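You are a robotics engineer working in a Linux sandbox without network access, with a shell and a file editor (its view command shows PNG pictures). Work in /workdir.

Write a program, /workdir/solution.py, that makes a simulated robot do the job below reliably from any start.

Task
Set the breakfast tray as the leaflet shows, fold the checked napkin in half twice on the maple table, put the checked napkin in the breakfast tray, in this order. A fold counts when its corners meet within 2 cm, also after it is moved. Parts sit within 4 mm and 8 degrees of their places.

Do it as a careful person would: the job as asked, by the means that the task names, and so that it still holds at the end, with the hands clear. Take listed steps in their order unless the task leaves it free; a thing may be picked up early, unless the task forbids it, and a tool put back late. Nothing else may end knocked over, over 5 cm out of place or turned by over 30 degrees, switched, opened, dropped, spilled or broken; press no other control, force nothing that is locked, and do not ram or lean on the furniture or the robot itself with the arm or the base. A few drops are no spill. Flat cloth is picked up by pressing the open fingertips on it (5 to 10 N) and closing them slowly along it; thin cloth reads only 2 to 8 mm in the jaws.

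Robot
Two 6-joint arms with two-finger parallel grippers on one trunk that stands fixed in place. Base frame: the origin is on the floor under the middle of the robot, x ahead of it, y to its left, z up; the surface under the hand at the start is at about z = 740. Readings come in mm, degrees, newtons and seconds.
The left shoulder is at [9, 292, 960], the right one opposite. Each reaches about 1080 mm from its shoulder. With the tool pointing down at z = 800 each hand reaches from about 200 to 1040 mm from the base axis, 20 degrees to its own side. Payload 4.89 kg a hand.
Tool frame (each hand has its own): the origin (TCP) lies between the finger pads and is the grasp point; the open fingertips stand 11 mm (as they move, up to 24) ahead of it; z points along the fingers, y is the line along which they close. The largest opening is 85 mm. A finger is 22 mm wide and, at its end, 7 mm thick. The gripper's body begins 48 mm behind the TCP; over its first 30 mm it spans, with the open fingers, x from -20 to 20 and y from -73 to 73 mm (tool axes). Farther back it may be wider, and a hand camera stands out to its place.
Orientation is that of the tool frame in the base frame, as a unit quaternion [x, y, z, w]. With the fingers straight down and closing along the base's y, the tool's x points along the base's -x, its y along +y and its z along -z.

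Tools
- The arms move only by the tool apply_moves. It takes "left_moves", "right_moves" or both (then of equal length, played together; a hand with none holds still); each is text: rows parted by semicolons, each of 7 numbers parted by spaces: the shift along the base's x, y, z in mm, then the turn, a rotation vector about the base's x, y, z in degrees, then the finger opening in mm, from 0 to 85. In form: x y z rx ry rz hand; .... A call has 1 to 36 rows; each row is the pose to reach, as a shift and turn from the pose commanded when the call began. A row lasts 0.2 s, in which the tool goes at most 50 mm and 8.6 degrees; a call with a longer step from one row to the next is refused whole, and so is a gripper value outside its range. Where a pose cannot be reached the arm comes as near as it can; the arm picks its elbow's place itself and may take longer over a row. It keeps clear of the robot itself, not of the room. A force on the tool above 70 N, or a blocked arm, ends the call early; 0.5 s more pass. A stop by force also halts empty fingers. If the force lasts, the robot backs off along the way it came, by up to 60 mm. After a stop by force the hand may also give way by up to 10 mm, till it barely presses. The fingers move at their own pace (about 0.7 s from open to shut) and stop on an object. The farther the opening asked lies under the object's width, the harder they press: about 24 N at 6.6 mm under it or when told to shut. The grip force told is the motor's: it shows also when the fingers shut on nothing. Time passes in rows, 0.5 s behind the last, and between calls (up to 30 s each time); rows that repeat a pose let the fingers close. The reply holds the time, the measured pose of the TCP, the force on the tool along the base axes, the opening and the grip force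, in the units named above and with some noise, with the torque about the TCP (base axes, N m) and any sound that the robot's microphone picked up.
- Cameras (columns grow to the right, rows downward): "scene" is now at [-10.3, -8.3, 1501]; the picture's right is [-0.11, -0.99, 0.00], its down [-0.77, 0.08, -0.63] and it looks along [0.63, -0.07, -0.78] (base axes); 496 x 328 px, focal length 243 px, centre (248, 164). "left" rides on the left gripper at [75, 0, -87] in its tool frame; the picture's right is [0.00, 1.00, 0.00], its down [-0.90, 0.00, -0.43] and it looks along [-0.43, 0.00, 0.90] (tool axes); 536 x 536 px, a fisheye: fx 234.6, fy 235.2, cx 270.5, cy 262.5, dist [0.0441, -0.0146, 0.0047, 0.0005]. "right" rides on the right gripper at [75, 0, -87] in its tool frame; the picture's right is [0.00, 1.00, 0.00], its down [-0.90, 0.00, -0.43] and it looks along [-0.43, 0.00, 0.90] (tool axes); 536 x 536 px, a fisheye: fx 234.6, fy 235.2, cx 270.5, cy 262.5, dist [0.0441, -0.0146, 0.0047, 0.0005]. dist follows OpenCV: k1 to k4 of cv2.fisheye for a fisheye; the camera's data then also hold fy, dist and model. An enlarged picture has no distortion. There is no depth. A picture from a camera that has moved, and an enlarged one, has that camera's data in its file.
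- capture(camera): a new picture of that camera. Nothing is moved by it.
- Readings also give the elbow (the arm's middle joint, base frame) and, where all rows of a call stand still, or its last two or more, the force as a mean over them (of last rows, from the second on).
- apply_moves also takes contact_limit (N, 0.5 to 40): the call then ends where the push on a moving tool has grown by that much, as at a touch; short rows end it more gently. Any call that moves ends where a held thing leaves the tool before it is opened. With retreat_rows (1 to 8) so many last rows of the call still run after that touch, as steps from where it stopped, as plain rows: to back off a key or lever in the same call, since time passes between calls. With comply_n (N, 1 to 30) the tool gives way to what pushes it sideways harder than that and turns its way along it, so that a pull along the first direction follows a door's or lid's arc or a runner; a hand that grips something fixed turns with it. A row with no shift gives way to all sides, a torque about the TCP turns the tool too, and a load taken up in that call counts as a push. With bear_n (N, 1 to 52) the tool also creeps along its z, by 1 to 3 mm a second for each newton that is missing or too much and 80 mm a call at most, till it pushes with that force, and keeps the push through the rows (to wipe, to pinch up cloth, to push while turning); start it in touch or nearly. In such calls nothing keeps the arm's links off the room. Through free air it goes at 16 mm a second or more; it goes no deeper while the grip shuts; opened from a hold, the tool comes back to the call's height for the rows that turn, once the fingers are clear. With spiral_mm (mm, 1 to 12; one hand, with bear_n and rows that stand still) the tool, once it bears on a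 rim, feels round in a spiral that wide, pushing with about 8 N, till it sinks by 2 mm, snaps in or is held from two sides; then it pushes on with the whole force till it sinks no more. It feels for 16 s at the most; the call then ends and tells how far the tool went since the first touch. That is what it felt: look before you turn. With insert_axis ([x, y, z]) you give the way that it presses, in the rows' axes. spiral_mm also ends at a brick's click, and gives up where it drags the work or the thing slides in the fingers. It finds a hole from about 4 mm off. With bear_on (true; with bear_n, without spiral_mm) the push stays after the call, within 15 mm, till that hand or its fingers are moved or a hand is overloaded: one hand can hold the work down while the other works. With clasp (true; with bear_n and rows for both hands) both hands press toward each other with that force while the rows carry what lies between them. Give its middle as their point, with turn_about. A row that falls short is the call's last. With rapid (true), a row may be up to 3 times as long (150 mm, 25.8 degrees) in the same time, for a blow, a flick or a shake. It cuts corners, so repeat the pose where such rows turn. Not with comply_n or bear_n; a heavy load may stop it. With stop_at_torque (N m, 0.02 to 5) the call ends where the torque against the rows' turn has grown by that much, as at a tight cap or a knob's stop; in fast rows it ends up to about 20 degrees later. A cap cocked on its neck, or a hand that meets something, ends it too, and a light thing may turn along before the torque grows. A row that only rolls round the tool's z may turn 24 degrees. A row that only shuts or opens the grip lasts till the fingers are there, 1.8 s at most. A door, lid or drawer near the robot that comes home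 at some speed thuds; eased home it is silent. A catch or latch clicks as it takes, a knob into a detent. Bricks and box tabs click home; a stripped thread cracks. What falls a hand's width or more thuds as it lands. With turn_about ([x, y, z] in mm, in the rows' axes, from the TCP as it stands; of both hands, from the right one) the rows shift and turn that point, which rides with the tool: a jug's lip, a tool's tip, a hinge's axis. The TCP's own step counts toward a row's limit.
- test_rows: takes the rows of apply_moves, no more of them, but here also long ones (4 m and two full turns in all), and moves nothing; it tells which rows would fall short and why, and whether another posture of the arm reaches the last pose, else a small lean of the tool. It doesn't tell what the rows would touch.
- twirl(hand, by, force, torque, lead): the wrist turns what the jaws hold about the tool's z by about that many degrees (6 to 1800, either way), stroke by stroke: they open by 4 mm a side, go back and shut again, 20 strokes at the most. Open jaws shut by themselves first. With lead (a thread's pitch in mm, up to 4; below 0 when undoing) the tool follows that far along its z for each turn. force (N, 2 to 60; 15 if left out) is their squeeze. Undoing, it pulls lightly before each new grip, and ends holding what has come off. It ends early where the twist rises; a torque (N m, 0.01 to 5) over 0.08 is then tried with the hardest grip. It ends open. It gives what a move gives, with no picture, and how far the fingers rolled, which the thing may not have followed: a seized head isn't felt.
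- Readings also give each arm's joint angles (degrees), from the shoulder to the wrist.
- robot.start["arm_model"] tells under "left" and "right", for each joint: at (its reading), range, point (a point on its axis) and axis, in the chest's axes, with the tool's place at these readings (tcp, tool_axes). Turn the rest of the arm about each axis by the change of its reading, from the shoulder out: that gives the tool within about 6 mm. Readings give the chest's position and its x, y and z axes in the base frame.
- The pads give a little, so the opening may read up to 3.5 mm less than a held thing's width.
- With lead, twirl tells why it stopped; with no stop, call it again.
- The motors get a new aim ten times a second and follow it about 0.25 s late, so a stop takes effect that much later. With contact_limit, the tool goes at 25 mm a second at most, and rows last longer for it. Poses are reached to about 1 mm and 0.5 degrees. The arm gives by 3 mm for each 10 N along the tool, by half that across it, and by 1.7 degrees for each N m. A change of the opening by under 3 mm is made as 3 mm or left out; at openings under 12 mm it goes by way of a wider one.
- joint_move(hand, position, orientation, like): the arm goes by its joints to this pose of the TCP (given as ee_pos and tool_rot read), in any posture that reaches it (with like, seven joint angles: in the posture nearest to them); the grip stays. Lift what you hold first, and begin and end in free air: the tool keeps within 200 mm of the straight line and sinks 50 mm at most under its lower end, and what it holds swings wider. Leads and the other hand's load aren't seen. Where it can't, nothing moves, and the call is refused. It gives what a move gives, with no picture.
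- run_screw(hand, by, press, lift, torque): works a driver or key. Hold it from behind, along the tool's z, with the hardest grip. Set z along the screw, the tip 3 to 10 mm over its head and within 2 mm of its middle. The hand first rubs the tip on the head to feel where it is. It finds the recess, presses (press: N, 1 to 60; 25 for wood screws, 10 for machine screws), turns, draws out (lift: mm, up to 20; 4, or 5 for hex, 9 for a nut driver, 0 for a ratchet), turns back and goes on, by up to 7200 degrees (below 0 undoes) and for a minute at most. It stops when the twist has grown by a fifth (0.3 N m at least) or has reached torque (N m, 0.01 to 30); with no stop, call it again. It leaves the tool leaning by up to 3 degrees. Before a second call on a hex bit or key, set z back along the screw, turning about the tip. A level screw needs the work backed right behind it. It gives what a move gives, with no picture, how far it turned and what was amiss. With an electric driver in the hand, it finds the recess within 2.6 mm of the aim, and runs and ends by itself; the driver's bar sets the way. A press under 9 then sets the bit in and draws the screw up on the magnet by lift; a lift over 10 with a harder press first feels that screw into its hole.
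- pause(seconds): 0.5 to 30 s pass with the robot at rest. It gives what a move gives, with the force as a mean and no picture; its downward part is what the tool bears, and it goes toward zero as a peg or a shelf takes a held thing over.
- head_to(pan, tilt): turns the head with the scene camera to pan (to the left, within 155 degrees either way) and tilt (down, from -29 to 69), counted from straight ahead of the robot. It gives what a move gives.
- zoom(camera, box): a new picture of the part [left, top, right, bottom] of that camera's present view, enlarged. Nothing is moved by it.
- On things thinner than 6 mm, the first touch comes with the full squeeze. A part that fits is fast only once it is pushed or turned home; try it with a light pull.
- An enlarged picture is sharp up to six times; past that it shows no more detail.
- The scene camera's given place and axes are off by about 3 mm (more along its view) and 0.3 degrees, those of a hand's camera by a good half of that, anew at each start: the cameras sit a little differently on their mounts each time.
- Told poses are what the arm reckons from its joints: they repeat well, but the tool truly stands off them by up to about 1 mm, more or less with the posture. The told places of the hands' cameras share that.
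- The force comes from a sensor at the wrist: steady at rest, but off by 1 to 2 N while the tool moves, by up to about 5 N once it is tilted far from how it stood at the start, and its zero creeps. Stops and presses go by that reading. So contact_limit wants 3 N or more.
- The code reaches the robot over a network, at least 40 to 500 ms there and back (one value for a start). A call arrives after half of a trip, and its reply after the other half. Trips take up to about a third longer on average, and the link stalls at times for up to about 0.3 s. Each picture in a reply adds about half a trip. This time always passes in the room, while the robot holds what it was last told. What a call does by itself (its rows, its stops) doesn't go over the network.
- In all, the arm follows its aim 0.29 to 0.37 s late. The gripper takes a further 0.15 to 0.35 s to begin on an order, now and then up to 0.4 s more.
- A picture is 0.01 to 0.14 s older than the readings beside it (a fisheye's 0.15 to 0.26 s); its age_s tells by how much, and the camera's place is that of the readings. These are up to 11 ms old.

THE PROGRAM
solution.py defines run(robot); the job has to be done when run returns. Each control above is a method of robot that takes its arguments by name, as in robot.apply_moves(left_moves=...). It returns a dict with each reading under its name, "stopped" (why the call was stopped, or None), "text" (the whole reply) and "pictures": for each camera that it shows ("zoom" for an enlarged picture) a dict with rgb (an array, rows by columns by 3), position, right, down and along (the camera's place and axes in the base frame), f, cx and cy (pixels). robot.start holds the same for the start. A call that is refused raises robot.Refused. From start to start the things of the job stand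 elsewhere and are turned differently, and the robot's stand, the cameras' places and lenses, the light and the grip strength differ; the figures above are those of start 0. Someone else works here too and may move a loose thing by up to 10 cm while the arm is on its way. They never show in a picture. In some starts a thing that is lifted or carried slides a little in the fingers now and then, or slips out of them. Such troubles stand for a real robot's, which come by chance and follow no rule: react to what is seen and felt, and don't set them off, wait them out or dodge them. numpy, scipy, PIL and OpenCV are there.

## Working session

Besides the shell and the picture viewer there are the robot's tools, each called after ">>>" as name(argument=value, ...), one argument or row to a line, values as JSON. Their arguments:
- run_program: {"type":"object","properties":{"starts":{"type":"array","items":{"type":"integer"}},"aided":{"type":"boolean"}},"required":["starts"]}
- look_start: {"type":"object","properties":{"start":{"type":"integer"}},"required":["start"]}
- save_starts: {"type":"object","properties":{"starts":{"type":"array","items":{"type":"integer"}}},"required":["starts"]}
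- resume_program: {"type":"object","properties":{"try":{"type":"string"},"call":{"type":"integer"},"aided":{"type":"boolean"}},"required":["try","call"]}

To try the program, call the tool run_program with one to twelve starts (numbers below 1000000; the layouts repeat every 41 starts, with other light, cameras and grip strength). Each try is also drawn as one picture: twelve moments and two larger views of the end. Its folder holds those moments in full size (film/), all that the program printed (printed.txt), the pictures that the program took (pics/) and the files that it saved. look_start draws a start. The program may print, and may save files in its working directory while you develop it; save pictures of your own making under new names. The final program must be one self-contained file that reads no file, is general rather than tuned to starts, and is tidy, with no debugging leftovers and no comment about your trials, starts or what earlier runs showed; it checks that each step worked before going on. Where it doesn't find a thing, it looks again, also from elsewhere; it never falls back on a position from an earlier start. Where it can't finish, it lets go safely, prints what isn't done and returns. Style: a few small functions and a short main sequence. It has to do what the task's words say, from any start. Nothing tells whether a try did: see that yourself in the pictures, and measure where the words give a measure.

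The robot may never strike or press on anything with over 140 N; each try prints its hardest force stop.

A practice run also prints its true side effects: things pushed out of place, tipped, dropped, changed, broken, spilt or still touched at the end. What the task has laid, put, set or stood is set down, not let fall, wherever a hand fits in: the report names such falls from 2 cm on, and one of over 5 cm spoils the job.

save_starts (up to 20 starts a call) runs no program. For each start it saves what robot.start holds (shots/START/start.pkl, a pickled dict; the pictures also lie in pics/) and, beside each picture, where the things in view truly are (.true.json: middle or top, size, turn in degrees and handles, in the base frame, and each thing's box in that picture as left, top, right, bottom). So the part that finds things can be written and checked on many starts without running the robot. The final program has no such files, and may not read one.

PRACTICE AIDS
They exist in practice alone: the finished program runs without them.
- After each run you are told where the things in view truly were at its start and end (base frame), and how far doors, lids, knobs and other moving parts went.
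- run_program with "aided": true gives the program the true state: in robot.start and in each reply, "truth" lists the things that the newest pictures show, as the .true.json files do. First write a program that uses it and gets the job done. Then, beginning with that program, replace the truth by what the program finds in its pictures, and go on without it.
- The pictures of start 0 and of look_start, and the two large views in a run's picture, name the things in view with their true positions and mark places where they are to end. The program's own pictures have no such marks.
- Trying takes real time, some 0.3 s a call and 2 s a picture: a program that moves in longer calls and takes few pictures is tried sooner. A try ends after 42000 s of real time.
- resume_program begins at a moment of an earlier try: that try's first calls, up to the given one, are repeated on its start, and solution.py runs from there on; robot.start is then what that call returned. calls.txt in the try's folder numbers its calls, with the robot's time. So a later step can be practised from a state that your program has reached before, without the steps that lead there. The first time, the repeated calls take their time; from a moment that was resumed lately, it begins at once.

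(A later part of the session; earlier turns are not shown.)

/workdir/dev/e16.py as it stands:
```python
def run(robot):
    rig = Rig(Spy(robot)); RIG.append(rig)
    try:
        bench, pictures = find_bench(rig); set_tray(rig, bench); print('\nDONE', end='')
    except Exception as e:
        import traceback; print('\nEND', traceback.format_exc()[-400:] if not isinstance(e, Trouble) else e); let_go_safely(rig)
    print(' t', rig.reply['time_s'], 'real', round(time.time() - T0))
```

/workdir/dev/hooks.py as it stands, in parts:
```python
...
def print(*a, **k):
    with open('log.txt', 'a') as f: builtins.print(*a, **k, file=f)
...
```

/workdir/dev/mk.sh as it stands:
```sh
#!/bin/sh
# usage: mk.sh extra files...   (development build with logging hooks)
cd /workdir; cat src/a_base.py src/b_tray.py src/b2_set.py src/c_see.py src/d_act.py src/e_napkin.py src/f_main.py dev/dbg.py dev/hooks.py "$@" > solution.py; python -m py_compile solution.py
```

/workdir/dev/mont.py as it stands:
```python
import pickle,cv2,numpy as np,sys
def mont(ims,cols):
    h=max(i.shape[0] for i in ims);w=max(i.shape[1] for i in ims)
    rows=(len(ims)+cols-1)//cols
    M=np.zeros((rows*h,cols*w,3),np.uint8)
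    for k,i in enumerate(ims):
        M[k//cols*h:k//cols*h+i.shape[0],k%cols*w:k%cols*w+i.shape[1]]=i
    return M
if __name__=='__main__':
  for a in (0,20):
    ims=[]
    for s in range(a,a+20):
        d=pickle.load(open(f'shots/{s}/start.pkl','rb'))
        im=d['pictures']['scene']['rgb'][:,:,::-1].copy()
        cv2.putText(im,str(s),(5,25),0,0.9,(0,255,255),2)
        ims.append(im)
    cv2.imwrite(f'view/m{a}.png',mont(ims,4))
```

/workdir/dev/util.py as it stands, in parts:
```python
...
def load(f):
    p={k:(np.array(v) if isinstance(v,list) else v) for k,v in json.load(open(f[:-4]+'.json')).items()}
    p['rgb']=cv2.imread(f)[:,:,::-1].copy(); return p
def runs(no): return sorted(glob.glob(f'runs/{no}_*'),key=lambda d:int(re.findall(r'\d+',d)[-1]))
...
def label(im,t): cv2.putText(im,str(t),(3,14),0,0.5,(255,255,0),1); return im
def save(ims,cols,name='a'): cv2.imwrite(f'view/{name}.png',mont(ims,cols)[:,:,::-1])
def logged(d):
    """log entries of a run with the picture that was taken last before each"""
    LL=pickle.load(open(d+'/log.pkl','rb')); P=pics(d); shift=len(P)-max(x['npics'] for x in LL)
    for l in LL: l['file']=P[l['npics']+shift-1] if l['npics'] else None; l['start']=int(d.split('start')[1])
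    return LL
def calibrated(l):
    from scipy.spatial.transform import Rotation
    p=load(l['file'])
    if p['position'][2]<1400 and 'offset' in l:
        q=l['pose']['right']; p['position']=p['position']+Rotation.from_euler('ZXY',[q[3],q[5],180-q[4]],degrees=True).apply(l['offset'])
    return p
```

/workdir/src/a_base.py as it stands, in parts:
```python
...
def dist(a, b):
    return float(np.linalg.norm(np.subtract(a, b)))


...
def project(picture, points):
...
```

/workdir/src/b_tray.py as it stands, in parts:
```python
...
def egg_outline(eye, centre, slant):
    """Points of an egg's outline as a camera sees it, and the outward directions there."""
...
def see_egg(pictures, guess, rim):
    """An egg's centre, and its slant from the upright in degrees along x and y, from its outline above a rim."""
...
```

```bash
cd /workdir; for s in 3 26 5 17 0; do echo "== $s"; cat runs/022_start$s/log.txt | cut -c1-200; done
```

```text
== 3

calib [-1.5,0.7] [-4,0.8] [0,-0.2]
egg cu t17 c16 found [-12.6,2.5] tilt 12 see [0.1,0.7] w 48.1  w 48.1 seat [1.4,-0.2] False high [-0.4,-0.2,0.7]  sits
egg cu t52 c33 found [-12.8,0.3] tilt 11 see [0.5,0.3] w 47.7  w 47.7 seat [-0.2,0.2] False high [-0.3,-0.3,1.1]  sits
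egg    t84 c50 found [-17,0.1] tilt 13 see [1.2,0.9] w 41.4  w 41.1 seat [1.8,0.8] [1.5,1.3] high [0.7,0.1,5.2]  rel [0,1,6]
    egg [2.2,-1.1,-0.3] [4.2,5.9] 7.3 true 7 turn w 41.4
    egg [-0.9,-2,-0.3] [-6.4,3.4] 7.2 true 7 turn w 41.4
    egg [-1.9,-1.1,-0.2] [-5.2,3.1] 6.1 true 6 turn w 41.1
    egg [-2.6,-1.3,0] [-6.9,-1.9] 7.2 true 7 turn w 42.2
    egg [-2.6,-1.4,-0.1] [-3.2,-0.8] 3.3 true 3 sits
egg    t223 c133 found [-17.5,-0.8] tilt 23 see [2.7,1.4] w 41.4  w 41.4 seat [0.2,0.9] [1.8,2.1] high [1.2,-0.3,6.4]  rel [1,0,6]
    egg [-0.5,-1.2,-1.4] [-10.8,31.9] 33.7 true 34 turn w 41.1
    egg [1.2,-3.2,0.5] [4,-6.2] 7.3 true 9 turn w 41.1
    egg [-1.7,-2.8,-0.4] [-5.2,-6.4] 8.3 true 9 turn w 41.1
    egg [-1.8,-2.6,-0.3] [-6.5,0.4] 6.5 true 7 turn w 41.1
    egg [3,-6.9,-2.7] [-0.8,-0.3] 0.8 true 7 sits
salt s t362 c216 found [-11.8,1.4] tilt 12 see [0.7,1.3] w 30.0  w 30.0 seat [-1.4,-1.1] False high [-6.7,0.5,1.1]  NOT SEEN
END no loose salt shaker is to be seen
 t 433.7 real 2031
== 26

calib [-1,-0.6] [-6,8.6] [1,0.6]
egg cu t11 c16 found [-3.9,8] tilt 0 see [0.9,-0.2] w 48.2  w 47.9 seat [-0.6,0.9] False high [-0,-0.3,1.4]  sits
egg cu t37 c33 found [-3.8,6.4] tilt 1 see [0.4,-0.2] w 47.9  w 47.9 seat [0.2,0.3] False high [0.6,-0.1,0.7]  sits
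egg    t62 c50 found [-1.9,5.9] tilt 12 see [0.2,0.2] w 41.0  w 41.0 seat [1.3,0.8] [1.8,0.9] high [0.5,-0.2,5.2]  rel [2,1,5]
    egg [-2.9,-2.7,1.1] [-2.6,-5.6] 6.2 true 6 turn w 40.0
    egg [-3.2,-2.9,1] [-0.9,-3.6] 3.7 true 4 sits
egg    t113 c88 found [-1.9,7] tilt 22 see [0.5,-0.3] w 41.8  w 40.7 seat [1.8,1.1] [2.9,1.3] high [0.7,-0.3,6.4]  rel [3,0,6]
    egg [-4.2,-1,1.1] [-10.5,3.8] 11.1 true 11 turn w 42.1
    egg [-3.9,-0.9,1.1] [-6.5,2.2] 6.9 true 7 turn w 41.8
    egg [-4.6,-1.2,0.9] [-6.4,1.2] 6.5 true 6 turn w 41.0
    egg [-5.2,-1.1,1.2] [-3.1,1.2] 3.4 true 3 sits
salt s t202 c156 found [-5.3,6.3] tilt 0 see [0.5,-0.2] w 29.5  w 29.5 seat [-1,-1.4] False high [-6.5,0,1]  NOT SEEN
salt s t248 c179 found ?
salt s t261 c188 found ?
END no loose salt shaker is to be seen
 t 281.5 real 1461
== 5

calib [-1.4,1.4] [-4.6,-5.8] [2.4,0.2]
egg cu t16 c16 found [-1.1,1.9] tilt 1 see [1.1,0.1] w 47.4  w 47.4 seat [-2.2,2.2] False high [0.6,-0.2,1]  sits
egg cu t48 c33 found [-0.3,0.9] tilt 13 see [1,0.2] w 47.4  w 47.4 seat [0.2,0.9] False high [-6,0.2,0.7]  sits
egg    t97 c51 found [-5.3,-0.7] tilt 18 see [1.9,0.7] w 41.4  w 41.4 seat [-2.2,0.7] [2.7,0.7] high [0.3,0.1,6.3]  rel [2,0,6]
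    egg [-3.9,-0.4,0.5] [-4.5,5.8] 7.4 true 7 turn w 42.2
    egg [-0.6,-0.2,0.2] [6.8,3.3] 7.6 true 7 turn w 41.4
    egg [-0.4,0.1,0.7] [6.1,3.6] 7.1 true 7 turn w 41.1
    egg [0,0.6,0.5] [3.6,2.6] 4.4 true 4 sits
egg    t208 c119 found [1.5,1.2] tilt 31 see [2.6,2] w 41.4  w 41.4 seat [-1.8,1.7] [3.8,1.3] high [0.2,0.1,8]  rel [0,0,7]
    egg [-2.4,0.3,0.8] [1.1,11.3] 11.4 true 11 turn w 41.4
    egg [-2.2,0.6,0.9] [0.2,5.5] 5.5 true 5 sits
salt s t271 c157 found [-1.8,-0.3] tilt 0 see [1,-0.5] w 30.0  w 30.0 seat [-3.5,-1.8] False high [-0.2,-0.4,0.8]  sits
pepper t300 c174 found [-0.9,-0.1] tilt 0 see [1.3,-0.4] w 30.0  w 30.0 seat [-2.2,-1.3] False high [-0,0.1,0.5]  sits
DONE t 330.3 real 1715
== 17

calib [-1.2,-1.1] [-7.2,5.3] [-0.2,-0.7]
egg cu t13 c16 found [-1.4,6.5] tilt 0 see [0.8,0.7] w 48.4  w 48.4 seat [0.6,0.5] False [STOP call 28: stopped in row 2 (right hand): it sank and bears again, or is held fro] high [-1.9,-0.7,17.7] NO
egg cu t74 c36 found [-2.2,6.1] tilt 0 see [1,0.8] w 46.8  w 46.8 seat [0.2,0.3] False high [0.4,0.5,1.4]  sits
egg cu t101 c53 found [-1.2,5.5] tilt 0 see [0.6,0.5] w 48.0  w 47.5 seat [-0.2,-0.2] False high [0.5,0.2,1.2]  sits
egg    t129 c70 found [-6,3.9] tilt 8 see [0.3,0.2] w 41.2  w 40.4 seat [1.2,0.7] [1.3,-0.1] high [0.4,-0.3,4]  rel [1,-1,3]
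    egg [-0.6,3.4,-1.7] [-3.5,12.9] 13.3 true 13 turn w 40.8
    egg [0.7,-0.9,-1.6] [-0.4,-6.8] 6.9 true 7 turn w 41.5
    egg [-1.7,2,-1.6] [-9.1,2.8] 9.5 true 9 turn w 42.0
    egg [-1.9,3,-1.3] [-2.3,1.5] 2.8 true 2 sits
egg    t228 c138 found [1.1,5.6] tilt 19 see [-0.7,-0.1] w 41.5  w 41.5 seat [2.6,-0.2] [2.9,-0] high [0,0.1,6.2]  rel [4,1,5]
    egg [-5.4,0.2,-1.2] [-9.9,0.6] 9.9 true 10 turn w 40.4
    egg [-0.3,0.2,-1.3] [7.3,-3.5] 8.1 true 9 turn w 42.0
    egg [-0.2,0.5,-1.2] [2.4,-2.9] 3.8 true 4 sits
salt s t305 c191 found [-3.2,4.4] tilt 0 see [0,0.4] w 29.5  w 29.5 seat [-1.5,0.2] False high [0.2,-0.3,0.7]  sits
pepper t331 c208 found [-2.6,4.8] tilt 0 see [0.8,-0] w 30.0  w 30.0 seat [-0.2,0.6] False high [0.7,-0,1.1]  sits
DONE t 357.0 real 1814
== 0

calib [0.7,-1.3] [-5.2,-5.7] [-0.2,0.3]
egg cu t13 c16 found [-4.5,5] tilt 0 see [1.3,0.3] w 48.4  w 48.4 seat [0.2,-0.2] False high [0.3,-0.2,1.6]  sits
egg cu t39 c33 found [-4.9,4.1] tilt 0 see [0.4,-0.1] w 48.0  w 48.0 seat [-0.2,-0.2] False high [0.6,0.1,1]  sits
egg    t63 c50 found [-8.8,3.2] tilt 7 see [1.6,-0.1] w 41.6  w 41.2 seat [2.2,0.8] [2.4,0.7] high [-0.1,0.4,4.5]  rel [1,2,5]
    egg [-3.8,-1.8,1.9] [-6.1,-2.6] 6.6 true 7 turn w 41.6
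    egg [-3.1,-3,1.9] [0.3,-7] 7.0 true 7 turn w 41.6
    egg [-3.5,-3.3,2.4] [0.1,-3.4] 3.4 true 3 sits
egg    t133 c103 found [-1.9,4.4] tilt 17 see [2.4,-0.3] w 41.6  w 41.6 seat [2.2,0.8] [3.7,1] high [0.3,-0,6.2]  rel [2,1,7]
    egg [-5.8,-0.6,1.9] [-3,6.2] 6.9 true 7 turn w 41.2
    egg [-4.7,0.8,1.9] [-0.3,6.7] 6.7 true 7 turn w 41.6
    egg [-2.5,-0.7,2.1] [6.5,2.5] 7.0 true 7 turn w 41.6
    egg [-1.5,-0.8,1.8] [6.6,3] 7.2 true 7 turn w 41.6
    egg [-1.3,-0.4,2] [3.3,0.9] 3.4 true 3 sits
salt s t244 c186 found [-4.5,2.3] tilt 0 see [1.5,-0.1] w 29.6  w 29.6 seat [-1.8,-1.1] False high [0,-0.4,0.6]  sits
pepper t267 c203 found [-5.3,3.4] tilt 0 see [1.1,0.8] w 30.0  w 29.6 seat [-0.4,-1] False high [0.8,-0.6,1.2]  sits
DONE t 291.4 real 1481
```

```bash
cd /workdir; for s in 2 8 11 14 20 33 36; do echo "== $s"; cat runs/022_start$s/log.txt | grep -v "^$" | sed 's/ False//; s/ found \[[^]]*\]//; s/ c[0-9]* / /' | cut -c1-150; done; grep STOP runs/022_start17/log.txt | cut -c150-400
```

```text
== 2
calib [1.4,1.4] [-12.6,7] [-0.6,0]
egg cu t12 tilt 0 see [0.6,-0.6] w 48.0  w 48.0 seat [-0.6,-0.2] high [0.2,0.1,0.9]  sits
egg cu t41 tilt 3 see [0.4,-0.6] w 47.2  w 47.2 seat [0.2,0.2] high [0.6,-0.5,0.4]  sits
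egg    t68 tilt 11 see [1.5,-0.3] w 41.6  w 41.6 seat [0.8,-1.9] [1.1,-1.7] high [0.6,-0.4,5.4]  rel [1,-1,6]
    egg [0.4,1.7,2] [11,5.9] 12.5 true 12 turn w 41.2
    egg [0.6,0.8,2.2] [5.2,-1.8] 5.5 true 6 sits
egg    t123 tilt 21 see [2.7,0.6] w 41.6  w 41.6 seat [1.7,2.5] [2.4,1.5] high [0.6,-0.5,6.7]  rel [1,0,6]
    egg [-3.4,-0.5,1.9] [-2,11.2] 11.4 true 12 turn w 41.6
    egg [-4.5,-1.2,2] [-1.8,3.3] 3.8 true 4 sits
salt s t179 tilt 0 see [0.4,0.2] w 30.0  w 30.0 seat [-0.5,0.1] high [0.4,-0.4,0.6]  sits
pepper t205 tilt 0 see [0.5,0.3] w 30.0  w 30.0 seat [0.2,0.6] high [0.5,-0.1,0.2]  sits
DONE t 234.0 real 1123
== 8
calib [0.9,-0.5] [0.3,4] [5.3,5]
egg cu t14 tilt 0 see [1.2,0.8] w 48.4  w 48.4 seat [-8.2,-0.6] high [0,-0.2,0.2]  sits
egg cu t45 tilt 0 see [0.9,0.4] w 48.0  w 48.0 seat [-1,-0.2] high [-0.1,0.1,0.2]  sits
egg    t74 tilt 0 see [1,-0.2] w 41.2  w 40.8 seat [-3.2,-0.8] [1.1,-1.4] high [0.5,-0.4,3.3]  rel [1,-1,3]
    egg [1.5,1.2,0.3] [5.4,1.7] 5.7 true 5 sits
egg    t111 tilt 6 see [0.6,-0.3] w 41.6  w 41.6 seat [1.6,0.1] [1.1,-1.4] high [-0.1,-0.3,4.5]  rel [0,-1,4]
    egg [2.1,1.7,0] [9,4.2] 9.9 true 9 turn w 41.6
    egg [-0.7,2,0.1] [-6.9,1.2] 7.0 true 7 turn w 42.0
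    egg [-1.3,2.1,0] [-6.9,1.4] 7.0 true 7 turn w 41.6
    egg [-0.8,0.1,0.2] [-2.5,-6.3] 6.7 true 7 turn w 41.2
    egg [-2.5,1.6,0] [-9.5,3.1] 10.0 true 10 turn w 41.2
    egg [-2.7,1.7,0.4] [-3,0] 3.0 true 4 sits
salt s t258 tilt 0 see [1.2,0.2] w 29.6  w 29.6 seat [3,0.4] high [-0,0.2,0.7]  sits
pepper t287 tilt 0 see [1.1,0.4] w 29.6  w 29.6 seat [4.2,0.6] high [0.6,-0.6,1.3]  sits
DONE t 317.2 real 1457
== 11
calib [3,-1.9] [-5.2,7.6] [-0.2,-0.4]
egg cu t13 tilt 0 see [-1.2,0] w 48.4  w 48.4 seat [1.4,-1] high [0,-0.5,1]  sits
egg cu t42 tilt 0 see [-1.2,-0.4] w 48.4  w 48.4 seat [0.2,-0.4] high [0.3,0.1,1.4]  sits
egg    t71 tilt 1 see [-0.5,0] w 41.1  w 41.1 seat [1.3,-2.2] [0.4,-1.5] high [-0.5,-0.2,3.4]  rel [0,-1,4]
    egg [2.8,2.3,-1.8] [7.7,5.3] 9.4 true 9 turn w 41.6
    egg [-1,2.8,-1.6] [-6.7,5.3] 8.5 true 9 turn w 41.6
    egg [-0.4,3.3,-1.7] [-2.7,4.9] 5.6 true 6 sits
egg    t151 tilt 10 see [-0.7,-0.3] w 41.6  w 41.6 seat [0.8,-1.3] [0.7,-1.9] high [-0.1,0.4,4.8]  rel [1,-2,5]
    egg [1.9,3.9,-2.2] [4,7.8] 8.7 true 8 turn w 41.6
    egg [-0.9,2.4,-1.8] [-5.7,0.8] 5.8 true 7 sits
salt s t208 tilt 0 see [-0.3,0.2] w 24.9 MISS
salt s t225 tilt 0 see [-0.1,0.4] w 29.7  w 29.7 seat [-1.4,1.9] high [0.5,0.1,0.3]  sits
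pepper t252 tilt 0 see [-0.8,0.3] w 29.7  w 29.7 seat [-1.3,1.4] high [0.1,-0.3,0.9]  sits
DONE t 280.2 real 1312
== 14
calib [-0.1,0] [1.9,1.2] [1.9,0.2]
egg cu t13 tilt 0 see [1.3,0.4] w 48.3  w 48.3 seat [0.6,-0.2] [STOP call 28: stopped in row 2 (right hand): it sank and bears again, or is held fro] 
egg cu t45 tilt 0 see [0.7,0.5] w 48.1  w 48.1 seat [-1,0] high [0.3,0.3,1.5]  sits
egg    t70 tilt 1 see [0.9,0.8] w 41.2  w 41.2 seat [0.2,-0.2] [2.3,1.3] high [0.6,-0.1,4.6]  rel [1,-1,4]
    egg [0.8,1.9,-0.7] [-0.3,7.8] 7.8 true 7 turn w 41.6
    egg [1.4,3.4,-0.7] [-0.4,7.8] 7.8 true 7 turn w 41.6
    egg [2.4,3.9,-0.7] [-0.4,2.9] 2.9 true 2 sits
egg    t146 tilt 10 see [1.1,2.2] w 41.6  w 41.6 seat [1.8,-1.7] [3.1,-1.1] high [-0.4,-0.7,6.3]  rel [1,-2,6]
    egg [-0.7,4.4,-0.5] [8.3,9.9] 12.9 true 13 turn w 40.0
    egg [0.8,2.7,-0.5] [6.6,-0.2] 6.6 true 7 turn w 41.2
    egg [1.1,3.6,-0.5] [8.2,-0.8] 8.3 true 8 turn w 41.6
    egg [0.2,2.8,-0.5] [4.4,-2.6] 5.1 true 5 sits
salt s t241 tilt 0 see [0.9,1] w 29.2  w 29.2 seat [-1.8,0.6] high [-0.1,0.4,1.7]  sits
pepper t268 tilt 0 see [0.9,1.2] w 29.7  w 29.7 seat [-1.4,-0.6] high [0.2,-0.1,1.3]  sits
DONE t 297.0 real 1509
== 20
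calib [-1.2,2.4] [-1.9,7.4] [0.1,0.4]
egg cu t13 tilt 0 see [0.7,0.2] w 48.5  w 48.5 seat [-0.2,-0.6] high [0.1,-0.4,0.6]  sits
egg cu t42 tilt 1 see [0.2,-0.2] w 48.5  w 48.5 seat [0.2,0.2] high [-0,-0.6,0.7]  sits
egg    t70 tilt 12 see [2,0.9] w 41.1  w 41.1 seat [0.8,-0.6] [1.5,-1.5] high [0.3,0.1,4.6]  rel [-1,1,5]
    egg [-1.8,-0.1,0.5] [34.6,12.4] 36.7 true 35 turn w 42.2
    egg [-4.3,-0.2,2.2] [-5.8,-3.1] 6.6 true 7 turn w 41.1
    egg [-0.4,-0.4,1.6] [4.4,-6.1] 7.5 true 7 turn w 42.2
    egg [-0.9,-0.9,1.8] [2.5,-4.2] 4.9 true 4 sits
egg    t168 tilt 22 see [0.8,-0.4] w 41.4  w 41.4 seat [2.2,-1.2] [2.6,-1.3] high [-0.3,0.5,6.3]  rel [1,0,6]
    egg [-2.7,2.9,1.7] [1.4,6.6] 6.8 true 7 turn w 41.4
    egg [-2.7,3.6,1.7] [0.2,2.4] 2.4 true 3 sits
salt s t222 tilt 0 see [0.4,-0] w 29.2  w 29.2 seat [-1.8,0.2] high [0.5,-0.6,1.1]  sits
pepper t250 tilt 0 see [1.1,-0.1] w 29.6  w 29.6 seat [-0.9,-0.6] high [-0,-0.4,0.5]  sits
DONE t 277.1 real 1396
== 33
calib [-0.5,1.3] [-4.5,3.8] [0.5,-0.2]
egg cu t15 tilt 0 see [1.3,-0.1] w 48.5  w 48.5 seat [-0.6,1] high [0.8,-0.1,0.9]  sits
egg cu t44 tilt 0 see [0.8,-0.6] w 48.0  w 48.0 seat [0.2,-0.2] high [0.1,-0.3,1.2]  sits
egg    t72 tilt 3 see [1.2,-0.5] w 41.2  w 41.2 seat [1.1,0.2] [1.2,0.3] high [0.4,-0.2,3.4]  rel [1,0,3]
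    egg [-2.8,0.5,1.7] [-4.8,9.8] 10.9 true 10 turn w 41.5
    egg [-3.2,0.3,1.7] [-2.3,2.8] 3.6 true 3 sits
egg    t134 tilt 13 see [0.6,-0.5] w 41.5  w 41.5 seat [2.3,0.8] [1.9,0.7] high [0.2,-0.4,5.3]  rel [2,0,6]
    egg [-4.4,-1.2,1.8] [-6.1,4] 7.3 true 7 turn w 41.5
    egg [-1.9,-0.1,1.8] [4.7,4.9] 6.8 true 7 turn w 41.5
    egg [-1.5,0.3,1.7] [3.3,3] 4.4 true 5 sits
salt s t217 tilt 0 see [1.6,-0.7] w 29.5  w 29.5 seat [-1.5,-1] high [0.1,-0.2,1.5]  sits
pepper t246 tilt 0 see [0.5,-0.6] w 30.0  w 30.0 seat [-0.2,-1] high [-0.1,0.1,1.3]  sits
DONE t 274.8 real 1351
== 36
calib [-0.3,-0.8] [-1.2,6.4] [-1.2,0.4]
egg cu t13 tilt 0 see [-0.7,-0.3] w 48.4  w 48.4 seat [1.4,-0.6] high [0,-0.2,0.8]  sits
egg cu t41 tilt 3 see [-0.8,-0.9] w 48.4  w 48.4 seat [0.3,-0.3] high [0.1,0.3,1.8]  sits
egg    t68 tilt 14 see [0.3,0.8] w 41.1  w 41.1 seat [2.8,-0.8] [1.3,-0.5] high [-0.2,-0.5,5.4]  rel [0,-1,5]
    egg [-0.7,2.1,0.5] [3.2,10.3] 10.8 true 10 turn w 41.6
    egg [-0.7,3.1,0.5] [1.2,3.2] 3.4 true 3 sits
egg    t123 tilt 22 see [1,1.2] w 41.6  w 41.6 seat [2.7,-0.6] [3.5,-0.9] high [0.7,0.4,6.7]  rel [2,0,7]
    egg [-2.3,2,0.9] [2.4,6.4] 6.9 true 7 turn w 41.6
    egg [-3.1,2.7,0.7] [-1.1,7.1] 7.2 true 7 turn w 41.6
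    egg [-4.5,3.5,1] [-1.4,2.1] 2.5 true 2 sits
salt s t198 tilt 0 see [-0.1,0.6] w 29.1  w 29.1 seat [-3.3,1] high [0.2,0.3,1.4]  sits
pepper t225 tilt 0 see [-0,0.2] w 29.6  w 29.6 seat [-1.8,0.6] high [0,-0.2,1.7]  sits
DONE t 250.9 real 1209
ars again, or is held fro] high [-1.9,-0.7,17.7] NOT IN high [-5.5,1.1,15.8] NOT IN
```

```bash
cd /workdir
cat > dev/t_egg5.py <<'E'
import sys,time; sys.path.insert(0,'dev')
from util import *
exec(open('src/a_base.py').read()); exec(open('src/b_tray.py').read())
np.set_printoptions(suppress=True,linewidth=200,precision=1)
def cases(no='022'):
    out=[]
    for d in runs(no):
        L=[l for l in logged(d) if l['tag']=='egg']
        for a,b in zip(L[::2],L[1::2]):
            t=min([t for t in b['truth'] if t['name']=='boiled egg'],key=lambda t:dist(t['centre'][:2],b['point'][:2]))
            out.append((a['start'],[calibrated(a),calibrated(b)],b['point'],t))
    return out
def overlay(p,centre,slant,text):
    im=p['rgb'].copy(); pts,n=egg_outline(p['position'],centre,slant)
    for u in project(p,pts[pts[:,2]>790]): cv2.circle(im,tuple(int(v) for v in u),1,(0,255,0),-1)
    u=project(p,centre).astype(int); im=np.pad(im,((200,200),(200,200),(0,0)))[u[1]+20:u[1]+380,u[0]+20:u[0]+380]
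    return label(cv2.resize(im,(300,300)),text)
if __name__=='__main__':
    ims=[]; E=[]
    for s,P,g,t in cases():
        r=see_egg(P,g,789); a=np.hypot(*r[1]); E.append(a-t['tilt'])
        if abs(E[-1])>0.9 and t['tilt']<15: print(s,r[1],round(a,1),t['tilt']); ims+=[overlay(p,*r,f"{s} {a:.1f} {t['tilt']}") for p in P]
    E=np.array(E); print(len(E),np.median(E),np.sort(E)); save(ims[:18],6)
E
python dev/t_egg5.py
```

```text
Traceback (most recent call last):
  File "/workdir/dev/t_egg5.py", line 21, in <module>
    r=see_egg(P,g,789); a=np.hypot(*r[1]); E.append(a-t['tilt'])
                                    ~^^^
TypeError: 'NoneType' object is not subscriptable
```

View /workdir/view/a.png

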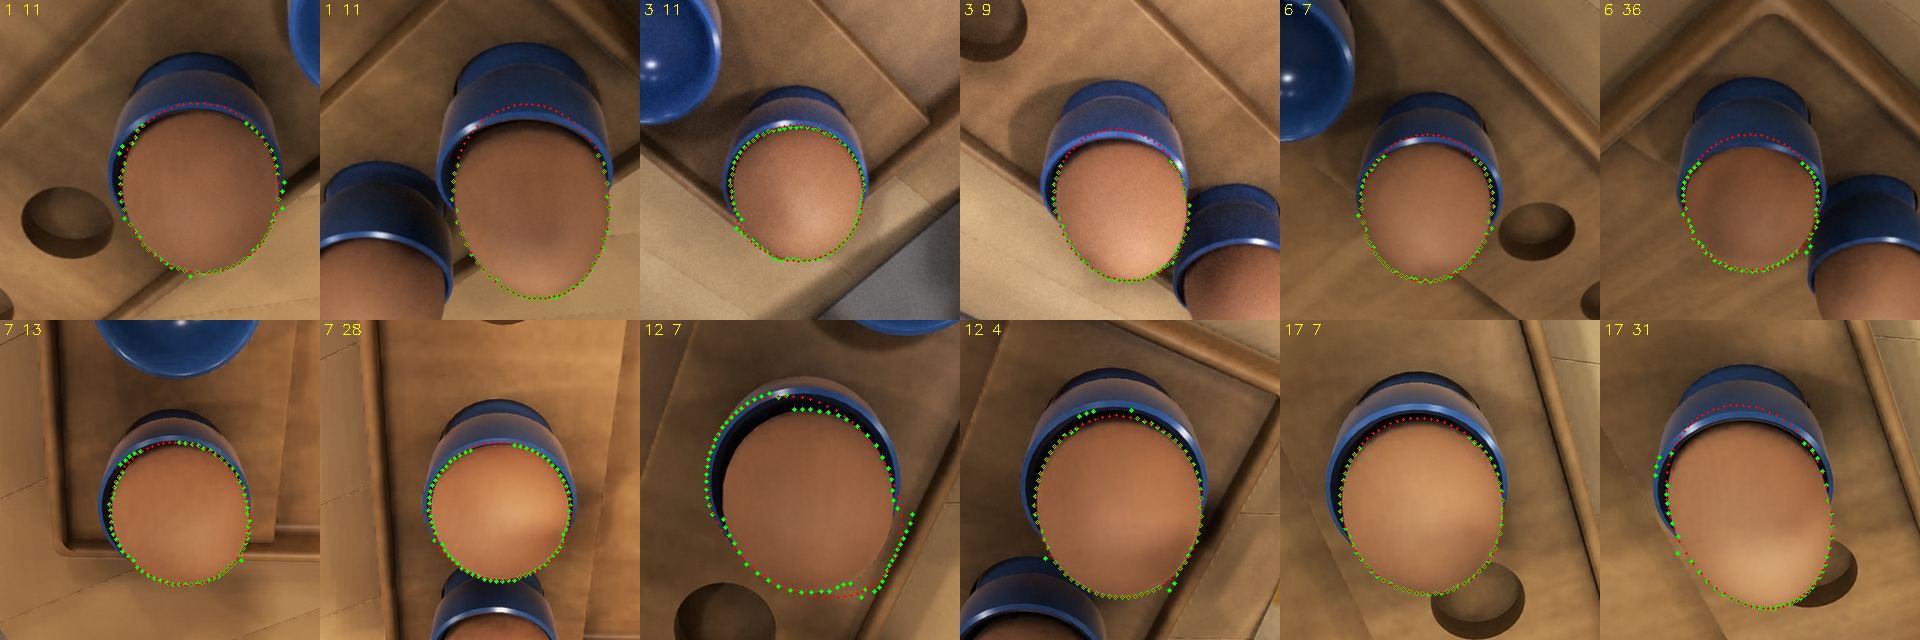

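```bash
cd /workdir; ls runs/022_start3/pics | grep png | head -16 | tr '\n' ' '; ls runs/022_start3/pics/*.png | wc -l; python - <<'E'
import pickle
L=pickle.load(open('/workdir/runs/022_start3/log.pkl','rb')); print([(l['tag'],l['call'],l['npics']) for l in L[:5]],L[-1]['npics'])
E
head -14 runs/022_start3/calls.txt | cut -c1-110
```

```text
000_left.png 000_right.png 000_scene.png 003_scene.png 004_zoom.png 005_zoom.png 006_zoom.png 007_zoom.png 008_zoom.png 009_zoom.png 013_zoom.png 017_zoom.png 018_zoom.png 022_zoom.png 030_zoom.png 037_zoom.png 69
[('glance', 12, 8), ('glance', 15, 9), ('glance', 19, 11), ('glance', 25, 12), ('glance', 31, 13)] 49
1 2.4 s apply_moves
2 3.9 s head_to
3 4.3 s capture
4 4.9 s zoom
5 5.5 s zoom
6 6.0 s zoom
7 6.6 s zoom
8 7.2 s zoom
9 7.8 s zoom
10 12.4 s apply_moves
11 13.8 s pause
12 14.2 s zoom
13 17.1 s apply_moves
14 18.4 s pause
```

```bash
cd /workdir; sed -i "s/shift=len(P)-max(x\['npics'\] for x in LL)/shift=len(P)-max(x['npics'] for x in LL) if int(d.split('\/')[-1][:3])<22 else 0/" dev/util.py; python dev/t_egg5.py
```

```text
3 [ 3.9 -6.1] 7.3 9Traceback (most recent call last):
  File "/workdir/dev/t_egg5.py", line 21, in <module>
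    r=see_egg(P,g,789); a=np.hypot(*r[1]); E.append(a-t['tilt'])
                                    ~^^^
TypeError: 'NoneType' object is not subscriptable
```

View /workdir/view/a.png

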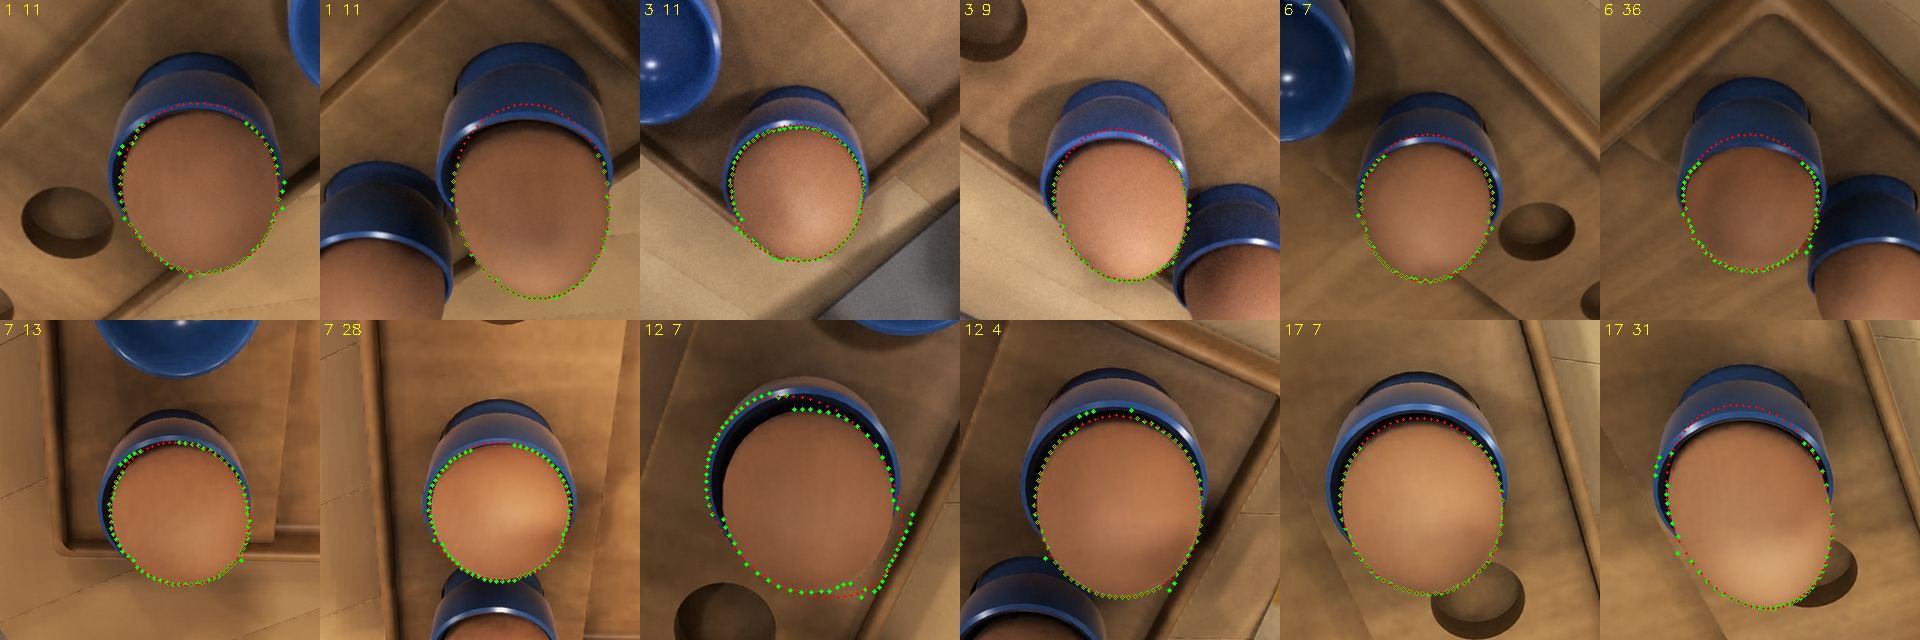

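```bash
cd /workdir; wc -l src/*.py dev/*.py | tail -60
```

```text
    12 dev/brief.py
   118 dev/cloth.py
    21 dev/clothlog.py
    15 dev/dbg.py
    22 dev/e1.py
    18 dev/e10.py
    39 dev/e11.py
    18 dev/e12.py
    35 dev/e13.py
    11 dev/e14.py
     4 dev/e15.py
     7 dev/e16.py
    23 dev/e2.py
    30 dev/e3.py
    59 dev/e4.py
    35 dev/e5.py
   125 dev/e6.py
    91 dev/e7.py
    29 dev/e8.py
    15 dev/e9.py
    60 dev/fake.py
    21 dev/fake2.py
    50 dev/hooks.py
    27 dev/kin.py
    81 dev/lib.py
    17 dev/mont.py
    15 dev/multi.py
    16 dev/reach.py
    12 dev/show.py
    16 dev/t_col.py
    32 dev/t_col2.py
    50 dev/t_egg.py
    24 dev/t_egg2.py
    18 dev/t_egg3.py
    11 dev/t_egg4.py
    23 dev/t_egg5.py
    14 dev/t_fold1.py
    17 dev/t_free.py
    16 dev/t_gap1.py
    23 dev/t_holds.py
    23 dev/t_holes.py
     9 dev/t_lay.py
    16 dev/t_leaf.py
    13 dev/t_leaf2.py
    32 dev/t_low.py
    17 dev/t_mask.py
    18 dev/t_prof.py
    14 dev/t_reach2.py
    17 dev/t_scene.py
    18 dev/t_scene2.py
    18 dev/t_sl.py
    12 dev/t_sv.py
    16 dev/t_sv2.py
    11 dev/t_sv3.py
    13 dev/t_v.py
    14 dev/tips.py
    27 dev/traylog.py
    21 dev/util.py
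    10 dev/views.py
  3098 total
```

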